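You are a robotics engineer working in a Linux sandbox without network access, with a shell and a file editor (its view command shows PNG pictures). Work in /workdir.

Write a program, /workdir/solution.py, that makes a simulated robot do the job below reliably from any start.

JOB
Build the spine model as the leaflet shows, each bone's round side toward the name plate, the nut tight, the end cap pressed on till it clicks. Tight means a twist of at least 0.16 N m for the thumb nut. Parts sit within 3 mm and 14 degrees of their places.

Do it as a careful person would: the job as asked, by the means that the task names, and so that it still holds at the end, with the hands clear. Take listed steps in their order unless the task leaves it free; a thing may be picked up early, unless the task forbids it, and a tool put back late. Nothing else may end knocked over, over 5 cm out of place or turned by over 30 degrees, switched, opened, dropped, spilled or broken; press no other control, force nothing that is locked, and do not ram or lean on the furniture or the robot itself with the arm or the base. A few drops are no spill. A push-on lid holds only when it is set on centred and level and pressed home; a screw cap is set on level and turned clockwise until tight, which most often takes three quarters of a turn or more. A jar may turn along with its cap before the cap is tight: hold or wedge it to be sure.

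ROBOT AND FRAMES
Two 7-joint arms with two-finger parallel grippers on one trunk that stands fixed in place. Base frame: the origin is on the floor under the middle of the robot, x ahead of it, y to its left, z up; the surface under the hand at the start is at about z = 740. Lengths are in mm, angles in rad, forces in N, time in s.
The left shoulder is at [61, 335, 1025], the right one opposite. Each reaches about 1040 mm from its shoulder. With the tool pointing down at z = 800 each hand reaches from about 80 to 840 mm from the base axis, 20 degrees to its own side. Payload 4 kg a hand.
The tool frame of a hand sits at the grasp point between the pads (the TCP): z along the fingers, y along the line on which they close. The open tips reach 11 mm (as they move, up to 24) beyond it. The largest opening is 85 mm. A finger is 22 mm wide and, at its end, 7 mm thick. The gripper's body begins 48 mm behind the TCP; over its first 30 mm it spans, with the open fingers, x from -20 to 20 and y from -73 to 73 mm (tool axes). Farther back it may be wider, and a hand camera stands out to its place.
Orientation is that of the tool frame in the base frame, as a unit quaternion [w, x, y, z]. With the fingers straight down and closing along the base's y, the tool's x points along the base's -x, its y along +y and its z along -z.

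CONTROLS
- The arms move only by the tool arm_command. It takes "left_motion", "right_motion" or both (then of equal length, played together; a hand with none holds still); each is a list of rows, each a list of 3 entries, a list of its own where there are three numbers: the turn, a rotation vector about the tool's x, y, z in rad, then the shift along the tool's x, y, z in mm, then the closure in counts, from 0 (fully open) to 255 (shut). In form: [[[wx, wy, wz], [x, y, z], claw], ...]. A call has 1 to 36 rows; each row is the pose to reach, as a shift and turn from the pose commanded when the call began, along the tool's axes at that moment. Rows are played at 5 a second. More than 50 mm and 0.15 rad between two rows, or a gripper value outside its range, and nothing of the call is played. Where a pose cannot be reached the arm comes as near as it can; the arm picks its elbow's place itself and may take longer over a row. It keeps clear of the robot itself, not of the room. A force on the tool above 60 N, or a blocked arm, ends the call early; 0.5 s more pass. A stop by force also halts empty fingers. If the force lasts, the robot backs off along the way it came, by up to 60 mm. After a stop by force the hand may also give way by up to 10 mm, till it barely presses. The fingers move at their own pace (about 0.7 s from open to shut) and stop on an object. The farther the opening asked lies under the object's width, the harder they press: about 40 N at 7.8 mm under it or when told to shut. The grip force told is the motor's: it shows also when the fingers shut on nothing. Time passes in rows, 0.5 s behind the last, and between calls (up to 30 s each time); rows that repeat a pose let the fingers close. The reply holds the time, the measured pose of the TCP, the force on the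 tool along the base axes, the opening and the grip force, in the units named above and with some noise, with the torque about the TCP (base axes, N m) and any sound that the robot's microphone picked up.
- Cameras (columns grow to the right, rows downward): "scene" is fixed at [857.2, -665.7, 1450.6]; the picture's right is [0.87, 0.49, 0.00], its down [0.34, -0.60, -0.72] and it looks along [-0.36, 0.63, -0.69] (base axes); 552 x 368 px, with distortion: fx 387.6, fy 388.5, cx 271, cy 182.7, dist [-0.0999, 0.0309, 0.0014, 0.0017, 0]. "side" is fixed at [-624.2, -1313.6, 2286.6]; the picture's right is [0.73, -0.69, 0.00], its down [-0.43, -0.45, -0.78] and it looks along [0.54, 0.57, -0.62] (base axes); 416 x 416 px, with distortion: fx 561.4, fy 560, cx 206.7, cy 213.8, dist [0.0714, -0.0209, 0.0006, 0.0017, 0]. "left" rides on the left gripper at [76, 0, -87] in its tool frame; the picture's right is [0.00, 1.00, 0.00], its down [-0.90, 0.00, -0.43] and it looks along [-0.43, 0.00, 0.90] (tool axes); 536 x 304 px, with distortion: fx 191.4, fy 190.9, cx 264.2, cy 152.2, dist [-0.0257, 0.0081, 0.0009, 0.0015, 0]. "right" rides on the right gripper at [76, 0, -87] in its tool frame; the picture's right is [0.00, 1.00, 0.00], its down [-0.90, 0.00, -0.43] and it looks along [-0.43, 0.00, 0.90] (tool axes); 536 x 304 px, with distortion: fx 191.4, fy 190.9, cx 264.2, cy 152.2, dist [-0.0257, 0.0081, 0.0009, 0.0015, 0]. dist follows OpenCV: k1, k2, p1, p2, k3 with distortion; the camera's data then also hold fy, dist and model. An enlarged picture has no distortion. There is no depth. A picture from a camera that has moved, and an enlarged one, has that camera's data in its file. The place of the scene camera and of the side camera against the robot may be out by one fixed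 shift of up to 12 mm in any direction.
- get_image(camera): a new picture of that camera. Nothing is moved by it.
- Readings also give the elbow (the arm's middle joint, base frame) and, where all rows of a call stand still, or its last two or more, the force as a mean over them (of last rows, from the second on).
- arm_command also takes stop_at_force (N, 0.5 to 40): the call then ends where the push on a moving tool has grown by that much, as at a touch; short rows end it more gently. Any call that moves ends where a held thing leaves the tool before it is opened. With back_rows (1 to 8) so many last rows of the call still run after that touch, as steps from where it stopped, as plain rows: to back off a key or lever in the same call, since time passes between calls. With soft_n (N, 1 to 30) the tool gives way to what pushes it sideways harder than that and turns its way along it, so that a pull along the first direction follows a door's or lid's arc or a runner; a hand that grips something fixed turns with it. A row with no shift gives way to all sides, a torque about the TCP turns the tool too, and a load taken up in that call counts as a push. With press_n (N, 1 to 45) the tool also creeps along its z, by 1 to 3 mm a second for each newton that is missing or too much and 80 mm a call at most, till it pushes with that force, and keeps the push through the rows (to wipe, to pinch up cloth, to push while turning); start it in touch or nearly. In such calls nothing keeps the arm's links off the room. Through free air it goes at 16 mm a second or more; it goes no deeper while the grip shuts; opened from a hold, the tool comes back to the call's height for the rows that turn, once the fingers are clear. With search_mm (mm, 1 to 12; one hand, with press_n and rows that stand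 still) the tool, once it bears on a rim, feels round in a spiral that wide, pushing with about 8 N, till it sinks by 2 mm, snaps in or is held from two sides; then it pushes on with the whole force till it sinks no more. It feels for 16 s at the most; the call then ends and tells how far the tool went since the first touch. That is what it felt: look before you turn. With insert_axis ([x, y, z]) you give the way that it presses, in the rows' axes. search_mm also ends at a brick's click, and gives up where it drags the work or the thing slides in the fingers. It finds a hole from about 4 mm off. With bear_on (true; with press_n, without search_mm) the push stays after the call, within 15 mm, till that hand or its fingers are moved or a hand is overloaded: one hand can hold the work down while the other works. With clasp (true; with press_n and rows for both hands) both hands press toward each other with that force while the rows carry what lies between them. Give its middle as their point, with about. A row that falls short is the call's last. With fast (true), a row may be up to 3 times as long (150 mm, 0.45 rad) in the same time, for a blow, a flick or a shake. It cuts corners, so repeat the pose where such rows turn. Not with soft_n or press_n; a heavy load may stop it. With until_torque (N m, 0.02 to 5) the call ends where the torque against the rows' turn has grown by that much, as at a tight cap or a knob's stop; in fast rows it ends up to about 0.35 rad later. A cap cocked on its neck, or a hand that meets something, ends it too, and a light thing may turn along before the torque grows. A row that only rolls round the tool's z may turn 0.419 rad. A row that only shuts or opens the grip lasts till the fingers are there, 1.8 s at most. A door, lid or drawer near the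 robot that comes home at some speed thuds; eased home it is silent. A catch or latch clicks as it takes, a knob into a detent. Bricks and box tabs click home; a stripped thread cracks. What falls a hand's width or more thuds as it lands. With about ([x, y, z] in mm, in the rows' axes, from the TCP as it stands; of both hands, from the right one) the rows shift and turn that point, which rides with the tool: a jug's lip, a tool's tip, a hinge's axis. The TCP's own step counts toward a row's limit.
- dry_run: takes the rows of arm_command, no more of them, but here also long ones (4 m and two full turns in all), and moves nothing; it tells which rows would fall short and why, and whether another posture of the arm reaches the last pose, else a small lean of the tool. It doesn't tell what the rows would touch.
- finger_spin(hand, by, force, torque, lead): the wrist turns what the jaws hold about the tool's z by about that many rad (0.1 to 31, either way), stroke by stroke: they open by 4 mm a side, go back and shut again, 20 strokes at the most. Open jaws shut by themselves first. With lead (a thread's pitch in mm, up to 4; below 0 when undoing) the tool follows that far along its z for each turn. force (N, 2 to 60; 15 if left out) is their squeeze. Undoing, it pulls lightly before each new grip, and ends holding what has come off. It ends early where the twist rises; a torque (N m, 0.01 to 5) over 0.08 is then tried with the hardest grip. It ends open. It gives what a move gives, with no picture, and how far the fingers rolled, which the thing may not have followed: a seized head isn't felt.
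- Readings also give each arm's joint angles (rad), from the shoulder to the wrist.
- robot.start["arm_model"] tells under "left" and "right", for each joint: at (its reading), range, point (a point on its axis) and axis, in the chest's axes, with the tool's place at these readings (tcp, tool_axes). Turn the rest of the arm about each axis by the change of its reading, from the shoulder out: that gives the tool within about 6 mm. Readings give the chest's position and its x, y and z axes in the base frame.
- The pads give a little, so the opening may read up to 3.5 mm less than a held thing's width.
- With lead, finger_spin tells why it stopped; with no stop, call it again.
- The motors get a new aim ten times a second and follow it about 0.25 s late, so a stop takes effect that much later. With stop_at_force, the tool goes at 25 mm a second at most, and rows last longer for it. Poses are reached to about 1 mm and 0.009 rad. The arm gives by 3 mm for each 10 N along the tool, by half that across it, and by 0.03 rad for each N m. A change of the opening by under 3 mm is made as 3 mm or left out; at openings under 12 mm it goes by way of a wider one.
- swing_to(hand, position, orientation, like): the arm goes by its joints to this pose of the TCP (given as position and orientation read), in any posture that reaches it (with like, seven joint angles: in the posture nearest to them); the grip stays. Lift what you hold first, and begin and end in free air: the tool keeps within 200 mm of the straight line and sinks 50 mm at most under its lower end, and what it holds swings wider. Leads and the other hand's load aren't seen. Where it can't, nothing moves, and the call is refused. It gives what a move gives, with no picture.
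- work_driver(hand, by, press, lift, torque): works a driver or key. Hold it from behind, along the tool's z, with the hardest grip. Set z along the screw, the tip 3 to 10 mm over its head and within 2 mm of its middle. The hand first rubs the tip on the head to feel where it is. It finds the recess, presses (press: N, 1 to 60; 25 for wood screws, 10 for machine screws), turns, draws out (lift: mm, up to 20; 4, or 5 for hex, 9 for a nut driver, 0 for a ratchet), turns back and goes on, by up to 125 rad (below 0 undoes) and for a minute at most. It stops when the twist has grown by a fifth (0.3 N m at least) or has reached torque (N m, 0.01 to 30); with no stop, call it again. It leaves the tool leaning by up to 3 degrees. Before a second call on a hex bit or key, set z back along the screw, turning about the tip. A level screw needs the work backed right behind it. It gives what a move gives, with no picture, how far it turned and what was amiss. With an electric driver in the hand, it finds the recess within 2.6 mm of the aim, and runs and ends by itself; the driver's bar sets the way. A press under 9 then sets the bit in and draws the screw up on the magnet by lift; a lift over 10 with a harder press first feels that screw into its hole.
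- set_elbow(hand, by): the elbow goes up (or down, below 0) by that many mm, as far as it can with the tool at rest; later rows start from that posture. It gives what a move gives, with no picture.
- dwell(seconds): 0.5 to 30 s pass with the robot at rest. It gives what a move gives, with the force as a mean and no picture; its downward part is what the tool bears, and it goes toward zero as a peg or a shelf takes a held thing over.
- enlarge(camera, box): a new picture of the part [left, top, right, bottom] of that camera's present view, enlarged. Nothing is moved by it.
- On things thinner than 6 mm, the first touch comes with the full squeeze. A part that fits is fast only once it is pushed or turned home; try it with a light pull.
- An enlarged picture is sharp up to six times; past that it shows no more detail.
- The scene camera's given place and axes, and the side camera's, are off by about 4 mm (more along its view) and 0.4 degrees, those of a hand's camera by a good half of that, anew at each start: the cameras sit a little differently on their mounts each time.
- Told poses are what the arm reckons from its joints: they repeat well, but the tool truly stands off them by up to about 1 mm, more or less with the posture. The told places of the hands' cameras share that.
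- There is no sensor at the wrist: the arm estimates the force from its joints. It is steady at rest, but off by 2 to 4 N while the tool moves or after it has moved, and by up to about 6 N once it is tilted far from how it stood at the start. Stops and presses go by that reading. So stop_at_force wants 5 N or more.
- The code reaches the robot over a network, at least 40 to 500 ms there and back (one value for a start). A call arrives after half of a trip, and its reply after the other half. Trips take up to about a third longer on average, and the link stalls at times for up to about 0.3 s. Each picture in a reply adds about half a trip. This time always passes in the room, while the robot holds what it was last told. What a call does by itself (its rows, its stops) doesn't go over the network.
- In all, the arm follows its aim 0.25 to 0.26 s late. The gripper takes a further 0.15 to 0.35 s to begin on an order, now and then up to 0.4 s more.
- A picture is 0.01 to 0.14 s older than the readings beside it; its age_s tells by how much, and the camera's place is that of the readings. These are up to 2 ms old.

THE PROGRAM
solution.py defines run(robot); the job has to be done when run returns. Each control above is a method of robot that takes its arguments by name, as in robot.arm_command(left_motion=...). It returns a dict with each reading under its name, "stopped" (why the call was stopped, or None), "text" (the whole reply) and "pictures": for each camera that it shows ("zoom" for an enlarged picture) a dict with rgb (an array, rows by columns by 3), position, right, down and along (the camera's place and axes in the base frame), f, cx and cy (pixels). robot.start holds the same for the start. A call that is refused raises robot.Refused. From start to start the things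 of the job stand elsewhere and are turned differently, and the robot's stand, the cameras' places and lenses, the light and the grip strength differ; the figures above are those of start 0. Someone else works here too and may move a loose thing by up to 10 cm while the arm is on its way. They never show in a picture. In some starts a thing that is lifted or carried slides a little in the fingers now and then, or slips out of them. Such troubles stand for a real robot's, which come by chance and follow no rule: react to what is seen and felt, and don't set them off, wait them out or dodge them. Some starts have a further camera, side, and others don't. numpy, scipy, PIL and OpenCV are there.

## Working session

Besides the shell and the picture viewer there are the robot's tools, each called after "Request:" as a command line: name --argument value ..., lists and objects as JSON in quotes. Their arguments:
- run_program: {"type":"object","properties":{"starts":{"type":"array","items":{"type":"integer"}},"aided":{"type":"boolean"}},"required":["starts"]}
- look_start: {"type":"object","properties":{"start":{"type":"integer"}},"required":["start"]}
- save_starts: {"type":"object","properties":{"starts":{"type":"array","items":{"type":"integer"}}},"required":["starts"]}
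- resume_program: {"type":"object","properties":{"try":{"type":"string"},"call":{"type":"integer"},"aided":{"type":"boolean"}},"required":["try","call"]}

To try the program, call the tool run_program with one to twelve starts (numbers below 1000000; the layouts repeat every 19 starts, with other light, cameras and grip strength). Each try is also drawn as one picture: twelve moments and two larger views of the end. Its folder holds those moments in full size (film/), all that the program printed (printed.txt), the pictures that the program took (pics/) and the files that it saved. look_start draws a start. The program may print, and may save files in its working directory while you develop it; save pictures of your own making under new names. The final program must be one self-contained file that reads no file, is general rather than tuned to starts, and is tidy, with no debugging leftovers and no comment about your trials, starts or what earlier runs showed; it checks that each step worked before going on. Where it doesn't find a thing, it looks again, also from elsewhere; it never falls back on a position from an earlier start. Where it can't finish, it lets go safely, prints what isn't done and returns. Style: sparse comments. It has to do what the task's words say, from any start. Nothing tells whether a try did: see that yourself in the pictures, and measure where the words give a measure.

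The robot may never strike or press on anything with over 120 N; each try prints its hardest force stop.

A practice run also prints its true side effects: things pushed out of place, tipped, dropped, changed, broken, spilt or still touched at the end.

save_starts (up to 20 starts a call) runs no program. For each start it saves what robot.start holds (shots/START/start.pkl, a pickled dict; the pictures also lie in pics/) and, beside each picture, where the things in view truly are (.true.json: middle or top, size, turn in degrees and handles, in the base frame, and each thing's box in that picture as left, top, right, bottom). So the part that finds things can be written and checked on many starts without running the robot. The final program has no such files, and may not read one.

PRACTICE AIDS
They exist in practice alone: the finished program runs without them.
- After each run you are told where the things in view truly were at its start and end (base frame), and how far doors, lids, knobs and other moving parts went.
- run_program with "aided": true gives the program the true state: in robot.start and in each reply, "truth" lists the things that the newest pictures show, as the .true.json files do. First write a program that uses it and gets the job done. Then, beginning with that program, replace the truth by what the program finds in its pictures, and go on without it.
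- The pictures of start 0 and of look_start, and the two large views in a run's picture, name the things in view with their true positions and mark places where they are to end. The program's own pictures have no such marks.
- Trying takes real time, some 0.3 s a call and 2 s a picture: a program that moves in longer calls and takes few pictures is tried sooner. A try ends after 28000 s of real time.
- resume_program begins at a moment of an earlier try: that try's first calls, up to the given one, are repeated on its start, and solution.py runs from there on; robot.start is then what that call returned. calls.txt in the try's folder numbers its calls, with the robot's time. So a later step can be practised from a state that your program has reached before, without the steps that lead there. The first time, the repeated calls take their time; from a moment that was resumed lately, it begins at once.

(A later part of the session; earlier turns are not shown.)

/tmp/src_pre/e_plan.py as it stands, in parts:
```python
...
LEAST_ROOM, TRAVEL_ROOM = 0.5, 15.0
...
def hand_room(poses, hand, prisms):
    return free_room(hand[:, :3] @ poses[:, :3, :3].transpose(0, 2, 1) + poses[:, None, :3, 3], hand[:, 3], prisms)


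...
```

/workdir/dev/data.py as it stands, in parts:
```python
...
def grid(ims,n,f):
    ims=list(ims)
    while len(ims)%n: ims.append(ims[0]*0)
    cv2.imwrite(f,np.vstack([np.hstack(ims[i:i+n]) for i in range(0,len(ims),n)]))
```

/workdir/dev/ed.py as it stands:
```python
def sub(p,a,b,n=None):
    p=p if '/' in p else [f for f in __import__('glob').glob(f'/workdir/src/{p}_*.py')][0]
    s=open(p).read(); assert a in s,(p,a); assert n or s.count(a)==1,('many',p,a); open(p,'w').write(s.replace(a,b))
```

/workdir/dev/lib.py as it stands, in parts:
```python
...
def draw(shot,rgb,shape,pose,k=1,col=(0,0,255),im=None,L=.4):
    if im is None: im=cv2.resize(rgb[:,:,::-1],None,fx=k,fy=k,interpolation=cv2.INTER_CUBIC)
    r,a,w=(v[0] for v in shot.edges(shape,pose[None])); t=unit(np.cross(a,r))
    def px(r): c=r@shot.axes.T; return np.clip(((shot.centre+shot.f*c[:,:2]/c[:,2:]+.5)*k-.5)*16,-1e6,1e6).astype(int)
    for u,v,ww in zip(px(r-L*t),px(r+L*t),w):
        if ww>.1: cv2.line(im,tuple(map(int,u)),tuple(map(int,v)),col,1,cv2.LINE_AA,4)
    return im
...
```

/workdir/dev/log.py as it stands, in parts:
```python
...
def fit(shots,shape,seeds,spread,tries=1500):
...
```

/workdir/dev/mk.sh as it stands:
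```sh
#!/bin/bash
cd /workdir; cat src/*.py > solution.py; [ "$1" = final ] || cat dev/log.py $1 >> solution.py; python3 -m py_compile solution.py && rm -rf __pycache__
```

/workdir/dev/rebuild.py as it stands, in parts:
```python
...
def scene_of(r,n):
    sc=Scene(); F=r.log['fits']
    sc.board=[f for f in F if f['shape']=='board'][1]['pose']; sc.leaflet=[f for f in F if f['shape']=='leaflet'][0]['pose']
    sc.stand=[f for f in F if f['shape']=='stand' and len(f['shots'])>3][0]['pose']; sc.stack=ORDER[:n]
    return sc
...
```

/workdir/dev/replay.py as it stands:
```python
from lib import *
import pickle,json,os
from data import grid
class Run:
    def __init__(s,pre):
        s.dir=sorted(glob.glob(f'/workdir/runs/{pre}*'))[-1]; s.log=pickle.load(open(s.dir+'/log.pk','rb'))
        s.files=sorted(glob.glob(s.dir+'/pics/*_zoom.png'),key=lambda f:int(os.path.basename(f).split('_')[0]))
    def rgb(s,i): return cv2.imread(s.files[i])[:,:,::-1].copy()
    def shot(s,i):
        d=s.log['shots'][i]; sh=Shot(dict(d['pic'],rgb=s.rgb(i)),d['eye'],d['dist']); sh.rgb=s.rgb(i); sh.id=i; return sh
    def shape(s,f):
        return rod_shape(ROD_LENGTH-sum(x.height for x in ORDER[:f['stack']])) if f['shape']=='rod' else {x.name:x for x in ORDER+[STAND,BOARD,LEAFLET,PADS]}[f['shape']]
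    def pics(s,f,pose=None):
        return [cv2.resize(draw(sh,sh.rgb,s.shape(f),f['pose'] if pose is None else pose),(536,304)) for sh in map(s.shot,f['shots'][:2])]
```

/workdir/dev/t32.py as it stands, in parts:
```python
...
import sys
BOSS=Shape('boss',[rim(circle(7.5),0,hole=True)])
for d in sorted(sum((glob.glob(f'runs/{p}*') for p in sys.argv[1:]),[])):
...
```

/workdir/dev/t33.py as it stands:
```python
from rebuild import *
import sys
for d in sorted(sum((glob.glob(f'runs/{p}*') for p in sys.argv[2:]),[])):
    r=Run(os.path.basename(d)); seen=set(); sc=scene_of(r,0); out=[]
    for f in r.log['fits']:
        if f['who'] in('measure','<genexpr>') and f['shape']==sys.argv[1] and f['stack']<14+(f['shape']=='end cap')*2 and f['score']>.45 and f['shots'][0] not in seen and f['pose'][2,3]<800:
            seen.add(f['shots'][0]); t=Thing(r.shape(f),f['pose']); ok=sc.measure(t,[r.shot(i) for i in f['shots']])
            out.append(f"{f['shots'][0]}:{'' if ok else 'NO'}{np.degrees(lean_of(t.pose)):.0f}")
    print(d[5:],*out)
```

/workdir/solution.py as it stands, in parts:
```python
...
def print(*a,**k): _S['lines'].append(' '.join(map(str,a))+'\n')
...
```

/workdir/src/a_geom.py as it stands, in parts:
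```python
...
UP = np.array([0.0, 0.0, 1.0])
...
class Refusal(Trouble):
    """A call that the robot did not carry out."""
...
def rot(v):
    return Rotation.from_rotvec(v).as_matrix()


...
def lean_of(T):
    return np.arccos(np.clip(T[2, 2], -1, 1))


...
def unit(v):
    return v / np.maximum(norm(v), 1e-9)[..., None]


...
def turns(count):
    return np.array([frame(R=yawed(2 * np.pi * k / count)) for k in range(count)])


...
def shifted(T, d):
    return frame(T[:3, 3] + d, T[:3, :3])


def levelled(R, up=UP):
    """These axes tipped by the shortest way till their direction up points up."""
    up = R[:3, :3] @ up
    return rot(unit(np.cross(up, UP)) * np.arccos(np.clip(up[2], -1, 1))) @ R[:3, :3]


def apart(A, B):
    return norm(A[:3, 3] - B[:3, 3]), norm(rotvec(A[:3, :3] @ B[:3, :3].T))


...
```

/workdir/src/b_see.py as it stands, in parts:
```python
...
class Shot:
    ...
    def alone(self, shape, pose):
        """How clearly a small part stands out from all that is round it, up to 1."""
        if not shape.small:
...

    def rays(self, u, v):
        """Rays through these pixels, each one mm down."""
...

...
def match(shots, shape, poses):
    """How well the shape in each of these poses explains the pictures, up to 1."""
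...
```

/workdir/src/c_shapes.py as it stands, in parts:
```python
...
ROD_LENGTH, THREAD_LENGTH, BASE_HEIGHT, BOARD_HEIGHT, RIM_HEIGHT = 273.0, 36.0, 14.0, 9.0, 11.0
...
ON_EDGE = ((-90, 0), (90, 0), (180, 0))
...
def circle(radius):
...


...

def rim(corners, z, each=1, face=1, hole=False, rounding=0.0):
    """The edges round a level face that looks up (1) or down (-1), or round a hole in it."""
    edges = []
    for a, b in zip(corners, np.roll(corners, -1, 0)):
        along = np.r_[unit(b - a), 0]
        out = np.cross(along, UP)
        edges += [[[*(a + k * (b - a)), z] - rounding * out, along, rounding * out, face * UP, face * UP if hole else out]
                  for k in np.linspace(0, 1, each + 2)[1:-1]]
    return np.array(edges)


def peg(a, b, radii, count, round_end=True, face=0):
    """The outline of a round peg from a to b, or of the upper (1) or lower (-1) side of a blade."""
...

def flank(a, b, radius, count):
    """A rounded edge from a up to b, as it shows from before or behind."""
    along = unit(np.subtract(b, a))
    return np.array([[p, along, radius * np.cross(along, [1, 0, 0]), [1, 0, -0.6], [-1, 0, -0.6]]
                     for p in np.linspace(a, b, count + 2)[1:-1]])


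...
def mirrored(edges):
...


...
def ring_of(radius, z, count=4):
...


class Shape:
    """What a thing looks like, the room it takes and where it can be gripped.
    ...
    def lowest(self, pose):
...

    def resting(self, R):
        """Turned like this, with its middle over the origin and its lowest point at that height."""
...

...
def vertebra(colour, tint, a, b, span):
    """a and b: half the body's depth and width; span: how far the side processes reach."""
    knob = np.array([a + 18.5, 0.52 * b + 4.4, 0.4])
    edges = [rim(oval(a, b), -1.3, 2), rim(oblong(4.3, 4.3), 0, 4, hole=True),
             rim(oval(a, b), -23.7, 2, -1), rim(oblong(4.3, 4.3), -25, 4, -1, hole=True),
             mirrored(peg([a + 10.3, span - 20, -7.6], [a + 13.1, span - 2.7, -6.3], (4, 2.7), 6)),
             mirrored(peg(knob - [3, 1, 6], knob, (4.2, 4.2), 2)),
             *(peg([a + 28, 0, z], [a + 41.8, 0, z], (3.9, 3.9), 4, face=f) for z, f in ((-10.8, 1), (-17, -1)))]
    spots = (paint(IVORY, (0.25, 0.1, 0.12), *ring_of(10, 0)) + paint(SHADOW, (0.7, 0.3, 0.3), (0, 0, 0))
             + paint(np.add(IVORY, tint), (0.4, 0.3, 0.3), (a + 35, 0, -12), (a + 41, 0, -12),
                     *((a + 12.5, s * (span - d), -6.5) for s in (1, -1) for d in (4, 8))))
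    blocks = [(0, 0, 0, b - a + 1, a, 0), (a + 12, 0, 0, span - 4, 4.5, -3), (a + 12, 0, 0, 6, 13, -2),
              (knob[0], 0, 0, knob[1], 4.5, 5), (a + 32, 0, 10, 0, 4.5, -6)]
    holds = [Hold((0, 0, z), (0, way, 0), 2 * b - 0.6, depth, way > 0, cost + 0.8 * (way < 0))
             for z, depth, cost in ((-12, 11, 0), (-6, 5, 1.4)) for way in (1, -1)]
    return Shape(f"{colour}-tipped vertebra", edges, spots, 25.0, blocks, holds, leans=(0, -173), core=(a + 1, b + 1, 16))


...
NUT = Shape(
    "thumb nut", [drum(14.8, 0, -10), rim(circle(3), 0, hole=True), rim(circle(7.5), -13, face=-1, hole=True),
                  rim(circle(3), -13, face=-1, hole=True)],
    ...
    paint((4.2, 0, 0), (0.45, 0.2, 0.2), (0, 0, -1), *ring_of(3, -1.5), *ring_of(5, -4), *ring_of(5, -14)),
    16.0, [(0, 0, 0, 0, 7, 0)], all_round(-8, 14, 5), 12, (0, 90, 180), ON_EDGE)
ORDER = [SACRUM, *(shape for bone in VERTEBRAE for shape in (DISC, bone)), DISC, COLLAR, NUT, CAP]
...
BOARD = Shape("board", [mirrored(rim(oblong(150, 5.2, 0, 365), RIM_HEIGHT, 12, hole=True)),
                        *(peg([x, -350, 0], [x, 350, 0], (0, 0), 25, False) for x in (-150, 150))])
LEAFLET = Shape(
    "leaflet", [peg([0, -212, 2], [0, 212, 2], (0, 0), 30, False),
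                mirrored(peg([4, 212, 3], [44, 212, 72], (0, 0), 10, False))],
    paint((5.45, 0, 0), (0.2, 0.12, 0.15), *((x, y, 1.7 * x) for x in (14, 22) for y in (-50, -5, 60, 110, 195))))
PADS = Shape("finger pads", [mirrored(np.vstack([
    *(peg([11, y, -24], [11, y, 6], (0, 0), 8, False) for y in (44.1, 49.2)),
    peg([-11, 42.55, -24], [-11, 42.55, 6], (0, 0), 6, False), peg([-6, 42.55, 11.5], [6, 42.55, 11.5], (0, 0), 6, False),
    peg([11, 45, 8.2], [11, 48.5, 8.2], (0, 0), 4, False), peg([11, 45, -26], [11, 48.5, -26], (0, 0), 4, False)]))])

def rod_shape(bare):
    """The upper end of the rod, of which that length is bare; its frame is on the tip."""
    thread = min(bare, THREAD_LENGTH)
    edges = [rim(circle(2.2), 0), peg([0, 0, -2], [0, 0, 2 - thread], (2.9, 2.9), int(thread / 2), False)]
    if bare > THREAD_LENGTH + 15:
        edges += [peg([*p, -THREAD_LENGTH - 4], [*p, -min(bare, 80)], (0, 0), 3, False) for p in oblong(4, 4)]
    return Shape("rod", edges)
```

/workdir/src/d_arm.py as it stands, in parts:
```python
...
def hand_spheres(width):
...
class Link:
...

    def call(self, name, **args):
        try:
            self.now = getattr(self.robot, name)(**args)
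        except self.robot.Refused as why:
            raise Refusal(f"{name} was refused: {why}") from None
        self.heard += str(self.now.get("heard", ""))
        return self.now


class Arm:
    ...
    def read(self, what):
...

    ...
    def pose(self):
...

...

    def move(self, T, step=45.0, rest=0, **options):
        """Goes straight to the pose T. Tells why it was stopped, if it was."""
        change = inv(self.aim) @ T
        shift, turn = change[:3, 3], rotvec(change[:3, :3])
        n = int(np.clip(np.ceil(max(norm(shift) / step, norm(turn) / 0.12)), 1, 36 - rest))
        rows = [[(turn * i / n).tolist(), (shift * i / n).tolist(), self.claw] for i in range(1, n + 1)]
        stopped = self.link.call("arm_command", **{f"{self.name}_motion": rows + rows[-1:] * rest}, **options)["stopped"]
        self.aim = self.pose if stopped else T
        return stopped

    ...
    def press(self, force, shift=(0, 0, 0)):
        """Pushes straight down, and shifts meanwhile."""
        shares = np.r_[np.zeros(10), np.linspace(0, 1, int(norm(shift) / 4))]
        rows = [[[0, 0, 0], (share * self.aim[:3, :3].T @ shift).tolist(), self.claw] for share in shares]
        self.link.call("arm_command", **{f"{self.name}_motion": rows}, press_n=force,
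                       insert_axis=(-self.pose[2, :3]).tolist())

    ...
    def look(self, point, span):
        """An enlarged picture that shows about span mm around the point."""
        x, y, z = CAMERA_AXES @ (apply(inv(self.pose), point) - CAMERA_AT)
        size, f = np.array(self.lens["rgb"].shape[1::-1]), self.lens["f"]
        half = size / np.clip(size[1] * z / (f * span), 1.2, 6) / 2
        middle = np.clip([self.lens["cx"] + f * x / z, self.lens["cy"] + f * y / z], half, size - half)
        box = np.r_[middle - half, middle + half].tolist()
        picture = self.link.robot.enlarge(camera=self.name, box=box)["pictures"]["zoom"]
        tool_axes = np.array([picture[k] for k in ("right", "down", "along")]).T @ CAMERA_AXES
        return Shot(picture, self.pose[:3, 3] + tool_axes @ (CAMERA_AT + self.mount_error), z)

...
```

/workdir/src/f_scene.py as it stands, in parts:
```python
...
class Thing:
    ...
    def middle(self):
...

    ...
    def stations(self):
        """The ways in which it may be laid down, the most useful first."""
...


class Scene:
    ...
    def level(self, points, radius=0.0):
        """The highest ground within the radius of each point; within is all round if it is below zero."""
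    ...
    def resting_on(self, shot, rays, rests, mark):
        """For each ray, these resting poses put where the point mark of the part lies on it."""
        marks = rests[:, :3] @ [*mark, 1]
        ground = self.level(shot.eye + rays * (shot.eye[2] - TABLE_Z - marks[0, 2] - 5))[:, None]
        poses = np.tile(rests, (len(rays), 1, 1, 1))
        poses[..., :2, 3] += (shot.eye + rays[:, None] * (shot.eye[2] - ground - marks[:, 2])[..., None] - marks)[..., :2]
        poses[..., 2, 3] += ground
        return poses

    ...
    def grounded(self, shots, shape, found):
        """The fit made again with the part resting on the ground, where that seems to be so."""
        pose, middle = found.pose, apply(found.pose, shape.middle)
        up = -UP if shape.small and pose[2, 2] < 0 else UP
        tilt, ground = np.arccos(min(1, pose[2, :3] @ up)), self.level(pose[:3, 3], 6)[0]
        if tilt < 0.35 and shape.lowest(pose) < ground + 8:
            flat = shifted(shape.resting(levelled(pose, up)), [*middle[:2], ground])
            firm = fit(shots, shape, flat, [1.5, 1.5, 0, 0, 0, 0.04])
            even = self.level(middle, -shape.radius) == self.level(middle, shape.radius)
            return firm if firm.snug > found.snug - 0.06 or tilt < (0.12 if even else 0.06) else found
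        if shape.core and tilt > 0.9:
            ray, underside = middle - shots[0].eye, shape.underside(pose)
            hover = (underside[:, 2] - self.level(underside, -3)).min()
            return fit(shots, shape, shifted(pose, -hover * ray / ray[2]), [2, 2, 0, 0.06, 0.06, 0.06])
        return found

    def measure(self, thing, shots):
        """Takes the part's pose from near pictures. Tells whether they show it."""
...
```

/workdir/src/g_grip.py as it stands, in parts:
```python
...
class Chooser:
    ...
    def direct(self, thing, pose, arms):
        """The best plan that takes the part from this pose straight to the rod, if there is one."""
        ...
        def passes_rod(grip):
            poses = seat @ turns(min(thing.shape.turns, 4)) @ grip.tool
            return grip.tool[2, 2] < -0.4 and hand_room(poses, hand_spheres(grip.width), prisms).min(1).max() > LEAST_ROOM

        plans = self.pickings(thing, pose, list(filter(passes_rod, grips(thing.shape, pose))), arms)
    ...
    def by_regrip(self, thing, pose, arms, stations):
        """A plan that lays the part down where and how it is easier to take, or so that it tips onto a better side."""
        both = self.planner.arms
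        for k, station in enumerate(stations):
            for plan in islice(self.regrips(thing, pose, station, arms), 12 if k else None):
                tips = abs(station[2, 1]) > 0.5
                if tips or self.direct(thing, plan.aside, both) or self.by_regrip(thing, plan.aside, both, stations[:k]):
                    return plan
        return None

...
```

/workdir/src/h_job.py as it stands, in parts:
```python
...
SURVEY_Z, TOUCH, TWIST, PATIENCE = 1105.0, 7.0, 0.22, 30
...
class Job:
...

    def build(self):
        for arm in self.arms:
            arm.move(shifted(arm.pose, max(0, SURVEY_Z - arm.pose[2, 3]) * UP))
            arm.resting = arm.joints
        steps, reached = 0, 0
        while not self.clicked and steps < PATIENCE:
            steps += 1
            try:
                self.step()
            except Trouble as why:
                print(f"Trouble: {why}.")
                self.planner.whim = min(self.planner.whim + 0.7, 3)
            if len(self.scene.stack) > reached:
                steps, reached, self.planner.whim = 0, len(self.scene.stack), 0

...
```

View /workdir/pics/p.png

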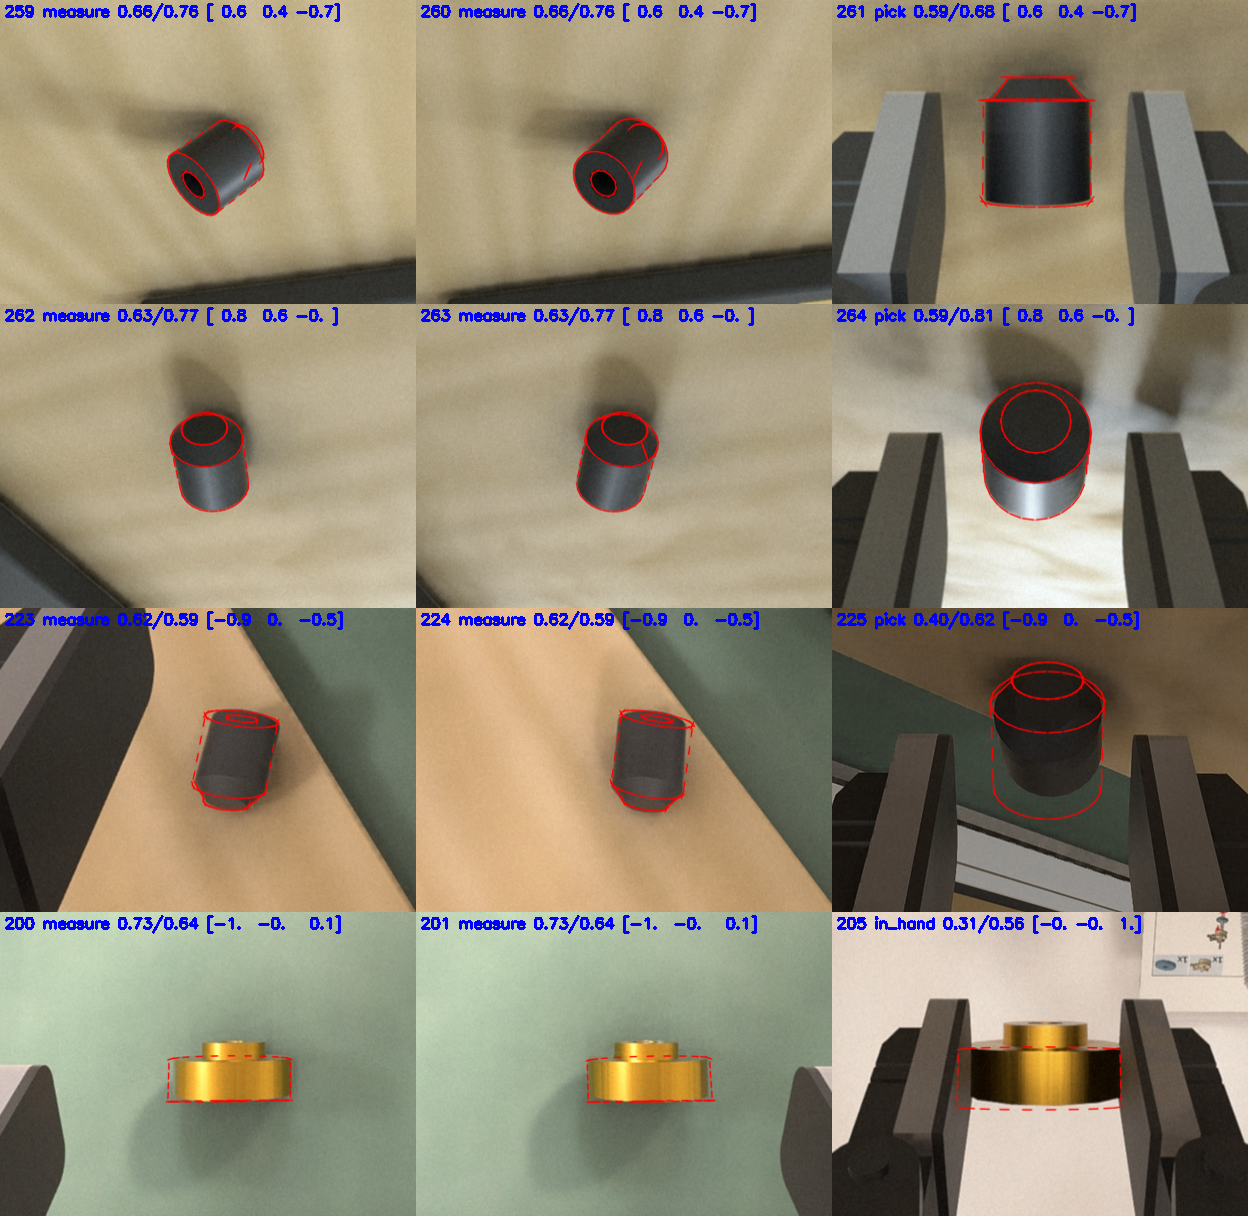

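```bash
cd /workdir && export OMP_NUM_THREADS=1 OPENBLAS_NUM_THREADS=1; cat > /tmp/e.py <<'E'
from ed import sub
sub('c','''def rim(corners, z, each=1, face=1, hole=False, rounding=0.0):
    """The edges round a level face that looks up (1) or down (-1), or round a hole in it."""
    edges = []
    for a, b in zip(corners, np.roll(corners, -1, 0)):
        along = np.r_[unit(b - a), 0]
        out = np.cross(along, UP)
        edges += [[[*(a + k * (b - a)), z] - rounding * out, along, rounding * out, face * UP, face * UP if hole else out]
                  for k in np.linspace(0, 1, each + 2)[1:-1]]
''','''def rim(corners, z, each=1, face=1, wall=1.0, rounding=0.0):
    """The edges round a level face that looks up (1) or down (-1); wall is how freely they show from the side."""
    edges = []
    for a, b in zip(corners, np.roll(corners, -1, 0)):
        along = np.r_[unit(b - a), 0]
        out = np.cross(along, UP)
        faces = face * UP, wall * out + (1 - wall) * face * UP
        edges += [[[*(a + k * (b - a)), z] - rounding * out, along, rounding * out, *faces]
                  for k in np.linspace(0, 1, each + 2)[1:-1]]
''')
sub('c','rim(circle(7.5), -13, face=-1, hole=True)','rim(circle(7.5), -13, face=-1, wall=0.22)')
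sub('c','hole=True','wall=0',True)
sub('c','12, (0, 90, 180), ON_EDGE)','12, (0, 90, 135, 180), ON_EDGE)')
sub('a','''def apart(A, B):''','''def leaned(R, lean):
    """These axes tipped by the shortest way till their z leans by that much."""
    return rot(unit(np.cross(UP, R[:3, 2])) * (lean - lean_of(R))) @ R[:3, :3]


def apart(A, B):''')
sub('a','def levelled(R, up=UP):','def levelled(R, up):')
s=open('/workdir/src/f_scene.py').read()
a=s.index('        up = -UP if'); b=s.index('            ray, underside')
s=s[:a]+'''        even = self.level(middle, -shape.radius) == self.level(middle, shape.radius)
        lean = min(shape.leans, key=lambda lean: abs(lean - lean_of(pose))) if shape.small and even else 0
        off, ground = abs(lean - lean_of(pose)), self.level(pose[:3, 3], 6)[0]
        if off < 0.35 and shape.lowest(pose) < ground + 8:
            rest = shifted(shape.resting(leaned(pose, lean)), [*middle[:2], ground])
            firm = fit(shots, shape, rest, [1.5, 1.5, 0, 0, 0, 0.04])
            return firm if firm.snug > found.snug - 0.06 or off < (0.12 if even else 0.06) else found
        if shape.core and lean_of(pose) > 0.9:
'''+s[b:]
open('/workdir/src/f_scene.py','w').write(s)
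E
dev/py /tmp/e.py; grep -n "levelled" src/*.py; sed -i 's/np.degrees(lean_of(t.pose)):.0f}")/np.degrees(lean_of(t.pose)):.0f}"+(f"\/{np.degrees(np.arctan2(t.pose[1,2],t.pose[0,2])):.0f}" if .3<lean_of(t.pose)<3 else ""))/' dev/t33.py; dev/py dev/t33.py "thumb nut" 026 031_start67 035 036 037;  dev/py dev/t33.py "end cap" 036 037; dev/py dev/t33.py "steel collar" 036 037
```

```text
src/a_geom.py:82:def levelled(R, up):
src/e_plan.py:101:                    via = arm.solve(frame(p[0], levelled(R[0], up)), via[None], 6)[0][0]
026_start38 184:0
026_start39 116:0
026_start40 122:0
026_start46 148:40/-2
026_start47 152:0
026_start51 116:0
031_start67 188:0 211:180 213:180 215:180 237:180 239:180 241:180 263:180 265:180 267:180 309:82/90 311:89/-90 313:88/90 402:75/90
035_start67 22:0 25:0 27:0 29:0 179:0
035_start8 22:41/0 25:0 27:0 29:0 184:0
036_start67 22:0 25:0 28:90/120 31:180 238:180
036_start8 22:40/-0 25:0 28:90/150 31:180 210:180
037_start4 22:0 24:0 42:0 45:0 48:90/150 245:180 248:90/-91
037_start5 22:0 24:0 62:0 65:15 68:90/120 197:180 200:90/-0 212:0
036_start67 39:0 42:0 249:90/-179 252:90/-31 255:90/-31 286:180 289:135/-129 291:135/-130 294:90/179
036_start8 39:0 42:0 221:90/-58
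037_start4 30:0 32:90/-118 51:90/-118 54:0 259:135/149 262:90/-31 265:0
037_start5 30:0 71:90/162 74:0 223:135/-134 226:90/-130
036_start67 33:0 36:0 228:NO99/-90 231:0
036_start8 33:0 36:0 149:90/-180 152:90/-0 200:NO94/-31 203:0
037_start4 26:0 28:0 238:0
037_start5 26:0 28:0 190:0
```

```bash
cd /workdir && export OMP_NUM_THREADS=1 OPENBLAS_NUM_THREADS=1; cat > dev/t34.py <<'E'
from rebuild import *
import sys
ims=[]
for a in sys.argv[1:]:
    run,i=a.split(':'); i=int(i); r=Run(run); sc=scene_of(r,0)
    f=max([f for f in r.log['fits'] if i in f['shots']],key=lambda f:f['score']); t=Thing(r.shape(f),f['pose']); sh=[r.shot(k) for k in f['shots']]; ok=sc.measure(t,sh)
    im=draw(sh[0],sh[0].rgb,t.shape,t.pose,L=.8); im=cv2.resize(im,(536,304))[:,130:-130].copy()
    cv2.putText(im,f"{i} {ok} {np.degrees(lean_of(t.pose)):.0f} {match(sh,t.shape,t.pose[None])[0]:.2f} a{max(s.alone(t.shape,t.pose) for s in sh):.2f}",(4,16),0,.5,(255,0,0),2); ims.append(im)
grid(ims,4,'pics/p.png')
E
dev/py dev/t34.py 037_start5:{65,200,223,68} 036_start67:{28,249,255,228} 036_start8:{200,149} 037_start4:248 031_start67:402
```

```text
(no output)
```

View /workdir/pics/p.png

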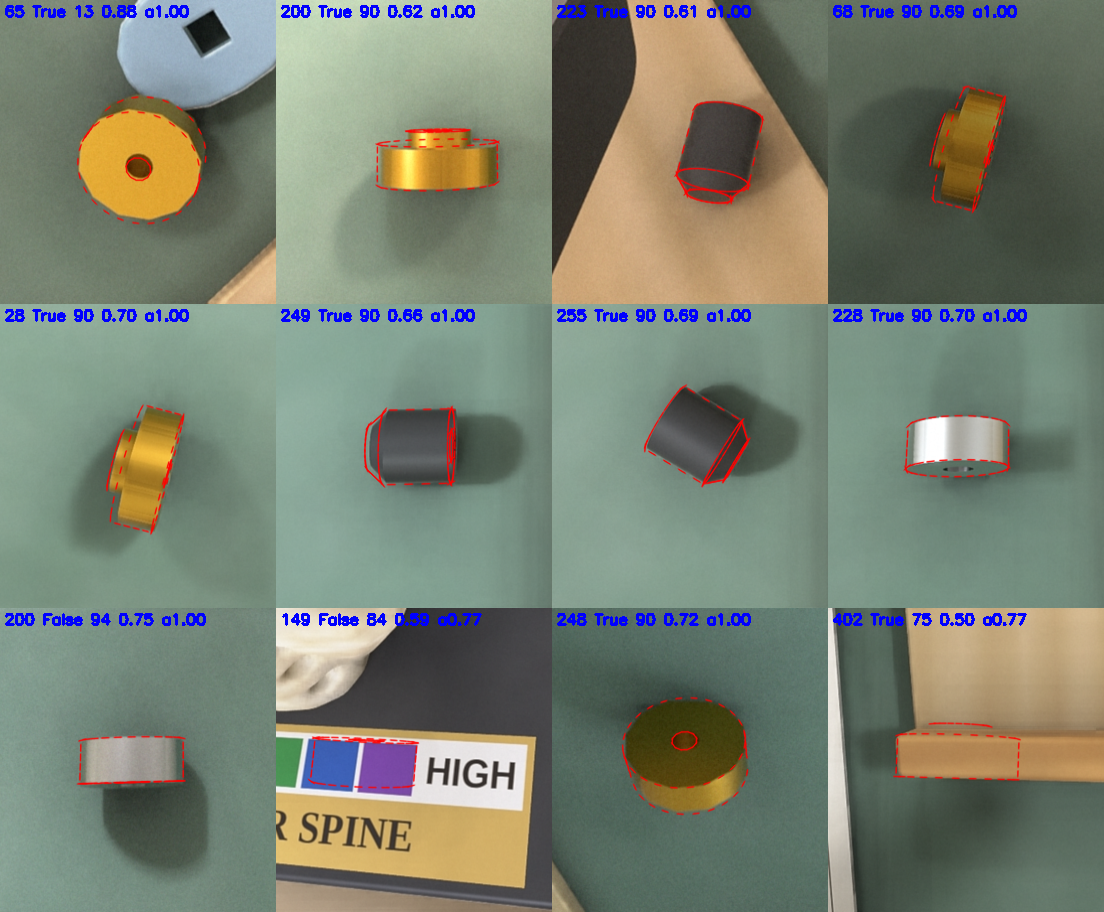

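```bash
cd /workdir && export OMP_NUM_THREADS=1 OPENBLAS_NUM_THREADS=1; dev/py - <<'E'
from ed import sub
sub('c','*ring_of(7.3, 0)),','*ring_of(7.3, -2.5)),')
E
dev/py dev/t33.py "steel collar" 036 031_start6; sed -n '/SETUP DONE/,$p' runs/036_start8/log.txt | grep -E "SURVEY|Trouble|PICK steel|measured.* steel" | cut -c1-260; dev/py dev/t6.py 037_start4 037_start5 033_start13 033_start2 035_start8
```

```text
031_start60 160:0 182:NO85/-5 184:90/-5 206:0 272:NO88/0 274:NO89/-0 296:NO99/90 318:NO85/-3 340:NO78/-0 362:NO79/-90 406:NO99/180
031_start61 115:0
031_start62 112:0
031_start63 115:0
031_start64 157:0
031_start67 181:0
031_start68 165:0
031_start69 202:0
036_start67 33:0 36:0 228:90/-90 231:0
036_start8 33:0 36:0 149:90/0 152:NO84/-0 200:90/-30 203:0
[418|241] SURVEY #65 stand (552.4 18.9 763) (0.1) blu(573 265) pur(683 293) gre(367 198) red(703 163) yel(670 -298) dis(565 -116) dis(495 -99) dis(565 -198) dis(469 -271) dis(390 -205) dis(529 -415) sac(677 -135) thu(421 3) end(475 -189)L74 ste(525 -22)L90
[1091|630]   measured True steel  (524.2 -34.7 774.3) (-1 0 0.08) 0.44 # 149
[1091|630] PICK steel collar left pitch 130 w 22 at (524.2 -34.7 774.3) lean 85 ASIDE
Trouble: the fingers did not close properly on the steel collar.
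[1114|644]   measured True steel  (523.7 -35.3 775.2) (-0.99 0 0.12) 0.62 # 152
[1114|644] PICK steel collar left pitch 135 w 22 at (523.7 -35.3 775.2) lean 83 ASIDE
Trouble: the steel collar is not between the fingers.
[1132|655]   measured True steel  (527.4 -44.6 774.3) (-1 0.03 0.08) 0.35 # 155
[1132|655] PICK steel collar right pitch 137 w 22 at (527.4 -44.6 774.3) lean 85 ASIDE
Trouble: the steel collar is not between the fingers.
[1211|708] SURVEY #178 stand (552.5 19.1 763) (0.3) thu(421 5) end(474 -190)L89 ste(635 -181)L89
[1232|715]   measured False steel  (635 -180.7 759.4) (-1 0 0.02) 0.03 # 178
Trouble: the steel collar is not where it was seen.
[1276|754] SURVEY #200 stand (552.5 19 763) (0.1) thu(422 4) end(475 -188)L72 ste(389 -104)L85
[1295|760]   measured True steel  (387.8 -103.5 751.3) (-1 0 -0.06) 0.76 # 200
[1295|760] PICK steel collar right pitch 42 w 22 at (387.8 -103.5 751.3) lean 94 ASIDE
[1340|784]   measured True steel  (389.4 -102.8 744.5) (0 0 1) 0.84 # 203
[1340|784] PICK steel collar right pitch 15 w 22 at (389.4 -102.8 744.5) lean 0 
4 stand [ 1.3 -1.2] -0.1 sac 0.49/0.27 dis 0.88/0.48 red 0.64/0.29 yel 0.70/0.25 gre 0.70/0.33 blu 0.69/0.32 pur 0.66/0.16 ste 0.82/0.67 thu 0.86/0.44 end 0.64/0.26 25s
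5 stand [0.4 2.8] 0.6 sac 0.43/0.26 dis 0.89/0.46 red 0.73/0.27 yel 0.73/0.31 gre 0.68/0.34 blu 0.73/0.35 pur 0.68/0.19 ste 0.79/0.71(524, 72, 774, 90) thu 0.88/0.46 end 0.65/0.31 55s
13 stand [ 0.4 -2.1] -0.8 sac 0.60/0.25 dis 0.90/0.47 red 0.58/0.27 yel 0.64/0.28 gre 0.75/0.33 blu 0.76/0.32 pur 0.67/0.20 ste 0.87/0.69 thu 0.87/0.87 MISS(763, -143, 746, 1) end 0.47/0.52 MISS(764, -93, 747, 1) 27s
2 stand [0.2 0.2] 0.0 sac 0.59/0.28 dis 0.92/0.41 red 0.72/0.26 yel 0.68/0.27 gre 0.74/0.30 blu 0.68/0.31 pur 0.69/0.20 ste 0.82/0.69 thu 0.86/0.49 end 0.50/0.32 28s
8 stand [0.6 2.2] 0.5 sac 0.48/0.26 dis 0.89/0.26 red 0.72/0.28 yel 0.68/0.26 gre 0.71/0.35 blu 0.69/0.35 pur 0.71/0.18 ste 0.84/0.62 thu 0.50/0.46(503, -21, 778, 95) end 0.44/0.35(860, -110, 749, 124) 26s
```

```bash
cd /workdir && dev/mk.sh final && awk 'length>120{print FILENAME":"FNR": "length}' src/*.py; python3 - <<'E'
import ast,re,collections
s=open('solution.py').read(); t=ast.parse(s)
names=collections.Counter(re.findall(r'[A-Za-z_]\w*',s))
for n in ast.walk(t):
    if isinstance(n,(ast.FunctionDef,ast.ClassDef)) and names[n.name]<2: print('unused',n.name)
    if isinstance(n,ast.FunctionDef):
        used={x.id for x in ast.walk(n) if isinstance(x,ast.Name) and isinstance(x.ctx,ast.Load)}
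        st={x.id for x in ast.walk(n) if isinstance(x,ast.Name) and isinstance(x.ctx,ast.Store)}|{a.arg for a in n.args.args}
        for v in st-used-{'_','self'}: print('unused var',n.name,v)
    if isinstance(n,ast.Attribute) and isinstance(n.ctx,ast.Store) and names[n.attr]<2: print('attr',n.attr)
for n in t.body:
    if isinstance(n,ast.Assign):
        for x in ast.walk(n.targets[0]):
            if isinstance(x,ast.Name) and names[x.id]<2: print('const',x.id)
E
wc solution.py
```

```text
src/c_shapes.py:157: 122
src/c_shapes.py:221: 122
src/d_arm.py:131: 121
src/f_scene.py:96: 122
src/g_grip.py:118: 122
src/g_grip.py:167: 121
 1654 10345 80877 solution.py
```

```bash
cd /workdir && export OMP_NUM_THREADS=1 OPENBLAS_NUM_THREADS=1; cat > /tmp/e.py <<'E'
from ed import sub
sub('c','''    peg([-11, 42.55, -24], [-11, 42.55, 6], (0, 0), 6, False), peg([-6, 42.55, 11.5], [6, 42.55, 11.5], (0, 0), 6, False),
    peg([11, 45, 8.2], [11, 48.5, 8.2], (0, 0), 4, False), peg([11, 45, -26], [11, 48.5, -26], (0, 0), 4, False)]))])''',
'''    line([-11, 42.55, -24], [-11, 42.55, 6], 6), line([-6, 42.55, 11.5], [6, 42.55, 11.5], 6),
    line([11, 45, 8.2], [11, 48.5, 8.2], 4), line([11, 45, -26], [11, 48.5, -26], 4)]))])''')
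sub('c','peg([11, y, -24], [11, y, 6], (0, 0), 8, False)','line([11, y, -24], [11, y, 6], 8)')
sub('c','peg([x, -350, 0], [x, 350, 0], (0, 0), 25, False)','line([x, -350, 0], [x, 350, 0], 25)')
sub('c','''[peg([0, -212, 2], [0, 212, 2], (0, 0), 30, False),
                mirrored(peg([4, 212, 3], [44, 212, 72], (0, 0), 10, False))],''','''[line([0, -212, 2], [0, 212, 2], 30), mirrored(line([4, 212, 3], [44, 212, 72], 10))],''')
sub('c','peg([*p, -THREAD_LENGTH - 4], [*p, -min(bare, 80)], (0, 0), 3, False)','line([*p, -THREAD_LENGTH - 4], [*p, -min(bare, 80)], 3)')
sub('c','''def flank(a''','''def line(a, b, count):
    return peg(a, b, (0, 0), count, False)


def flank(a''')
sub('c','''    return Shape(f"{colour}-tipped vertebra", edges, spots, 25.0, blocks, holds, leans=(0, -173), core=(a + 1, b + 1, 16))''',
'''    return Shape(f"{colour}-tipped vertebra", edges, spots, 25.0, blocks, holds,
                 leans=(0, -173), core=(a + 1, b + 1, 16))''')
sub('d','''        stopped = self.link.call("arm_command", **{f"{self.name}_motion": rows + rows[-1:] * rest}, **options)["stopped"]
''','''        stopped = self.play(rows + rows[-1:] * rest, **options)
''')
sub('d','''    def move(self, T,''','''    def play(self, rows, **options):
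        return self.link.call("arm_command", **{f"{self.name}_motion": rows}, **options)["stopped"]

    def move(self, T,''')
sub('d','''        self.link.call("arm_command", **{f"{self.name}_motion": rows}, press_n=force,
                       insert_axis=(-self.pose[2, :3]).tolist())''','''        self.play(rows, press_n=force, insert_axis=(-self.pose[2, :3]).tolist())''')
sub('d','''    def call(self, name, **args):
        try:
            self.now = getattr(self.robot, name)(**args)
        except self.robot.Refused as why:
            raise Refusal(f"{name} was refused: {why}") from None
''','''    def ask(self, name, **args):
        try:
            return getattr(self.robot, name)(**args)
        except self.robot.Refused as why:
            raise Refusal(f"{name} was refused: {why}") from None

    def call(self, name, **args):
        self.now = self.ask(name, **args)
''')
sub('d','self.link.robot.enlarge(camera=self.name, box=box)','self.link.ask("enlarge", camera=self.name, box=box)')
sub('f','''        poses[..., :2, 3] += (shot.eye + rays[:, None] * (shot.eye[2] - ground - marks[:, 2])[..., None] - marks)[..., :2]
''','''        places = shot.eye + rays[:, None] * (shot.eye[2] - ground - marks[:, 2])[..., None]
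        poses[..., :2, 3] += (places - marks)[..., :2]
''')
sub('g','''            poses = seat @ turns(min(thing.shape.turns, 4)) @ grip.tool
            return grip.tool[2, 2] < -0.4 and hand_room(poses, hand_spheres(grip.width), prisms).min(1).max() > LEAST_ROOM
''','''            poses, hand = seat @ turns(min(thing.shape.turns, 4)) @ grip.tool, hand_spheres(grip.width)
            return grip.tool[2, 2] < -0.4 and hand_room(poses, hand, prisms).min(1).max() > LEAST_ROOM
''')
sub('g','''                tips = abs(station[2, 1]) > 0.5
                if tips or self.direct(thing, plan.aside, both) or self.by_regrip(thing, plan.aside, both, stations[:k]):
''','''                tips, aside = abs(station[2, 1]) > 0.5, plan.aside
                if tips or self.direct(thing, aside, both) or self.by_regrip(thing, aside, both, stations[:k]):
''')
s=open('/workdir/src/h_job.py').read()
a=s.index('    def build(self)')
s=s[:a]+'''    def attempt(self, action, *args):
        try:
            action(*args)
        except (Trouble, ValueError) as why:
            print(f"Trouble: {why}.")
            self.planner.whim = min(self.planner.whim + 0.7, 3)

    def lift(self, arm):
        arm.move(shifted(arm.pose, max(0, SURVEY_Z - arm.pose[2, 3]) * UP))
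        arm.resting = arm.joints

    def build(self):
        for arm in self.arms:
            self.attempt(self.lift, arm)
        steps, reached = 0, 0
        while not self.clicked and steps < PATIENCE:
            steps += 1
            self.attempt(self.step)
            if len(self.scene.stack) > reached:
                steps, reached, self.planner.whim = 0, len(self.scene.stack), 0

    def finish(self):
        """Empties the hands, takes them away from the work and tells what is not done."""
        for _ in range(3):
            if self.held:
                self.attempt(self.lay_down if self.holding else self.let_go)
        for arm in self.arms:
            self.attempt(self.rest, arm)
        left = [shape.name for shape in ORDER[len(self.scene.stack):]]
        if left:
            print("Not on the rod:", ", ".join(left))
        if not self.tight:
            print("The thumb nut is not tight.")
        print("The spine model is built." if self.clicked else "The end cap has not clicked.")


def run(robot):
    job = Job(robot)
    job.build()
    job.finish()
'''
open('/workdir/src/h_job.py','w').write(s)
E
dev/py /tmp/e.py; awk 'length>120{print FILENAME":"FNR": "length}' src/*.py; dev/mk.sh; dev/py dev/t6.py 037_start4; cp -r src bak/v7
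```

```text
4 stand [ 1.3 -1.2] -0.1 sac 0.49/0.27 dis 0.88/0.48 red 0.64/0.29 yel 0.70/0.25 gre 0.70/0.33 blu 0.69/0.32 pur 0.66/0.16 ste 0.82/0.67 thu 0.86/0.44 end 0.64/0.26 26s
```

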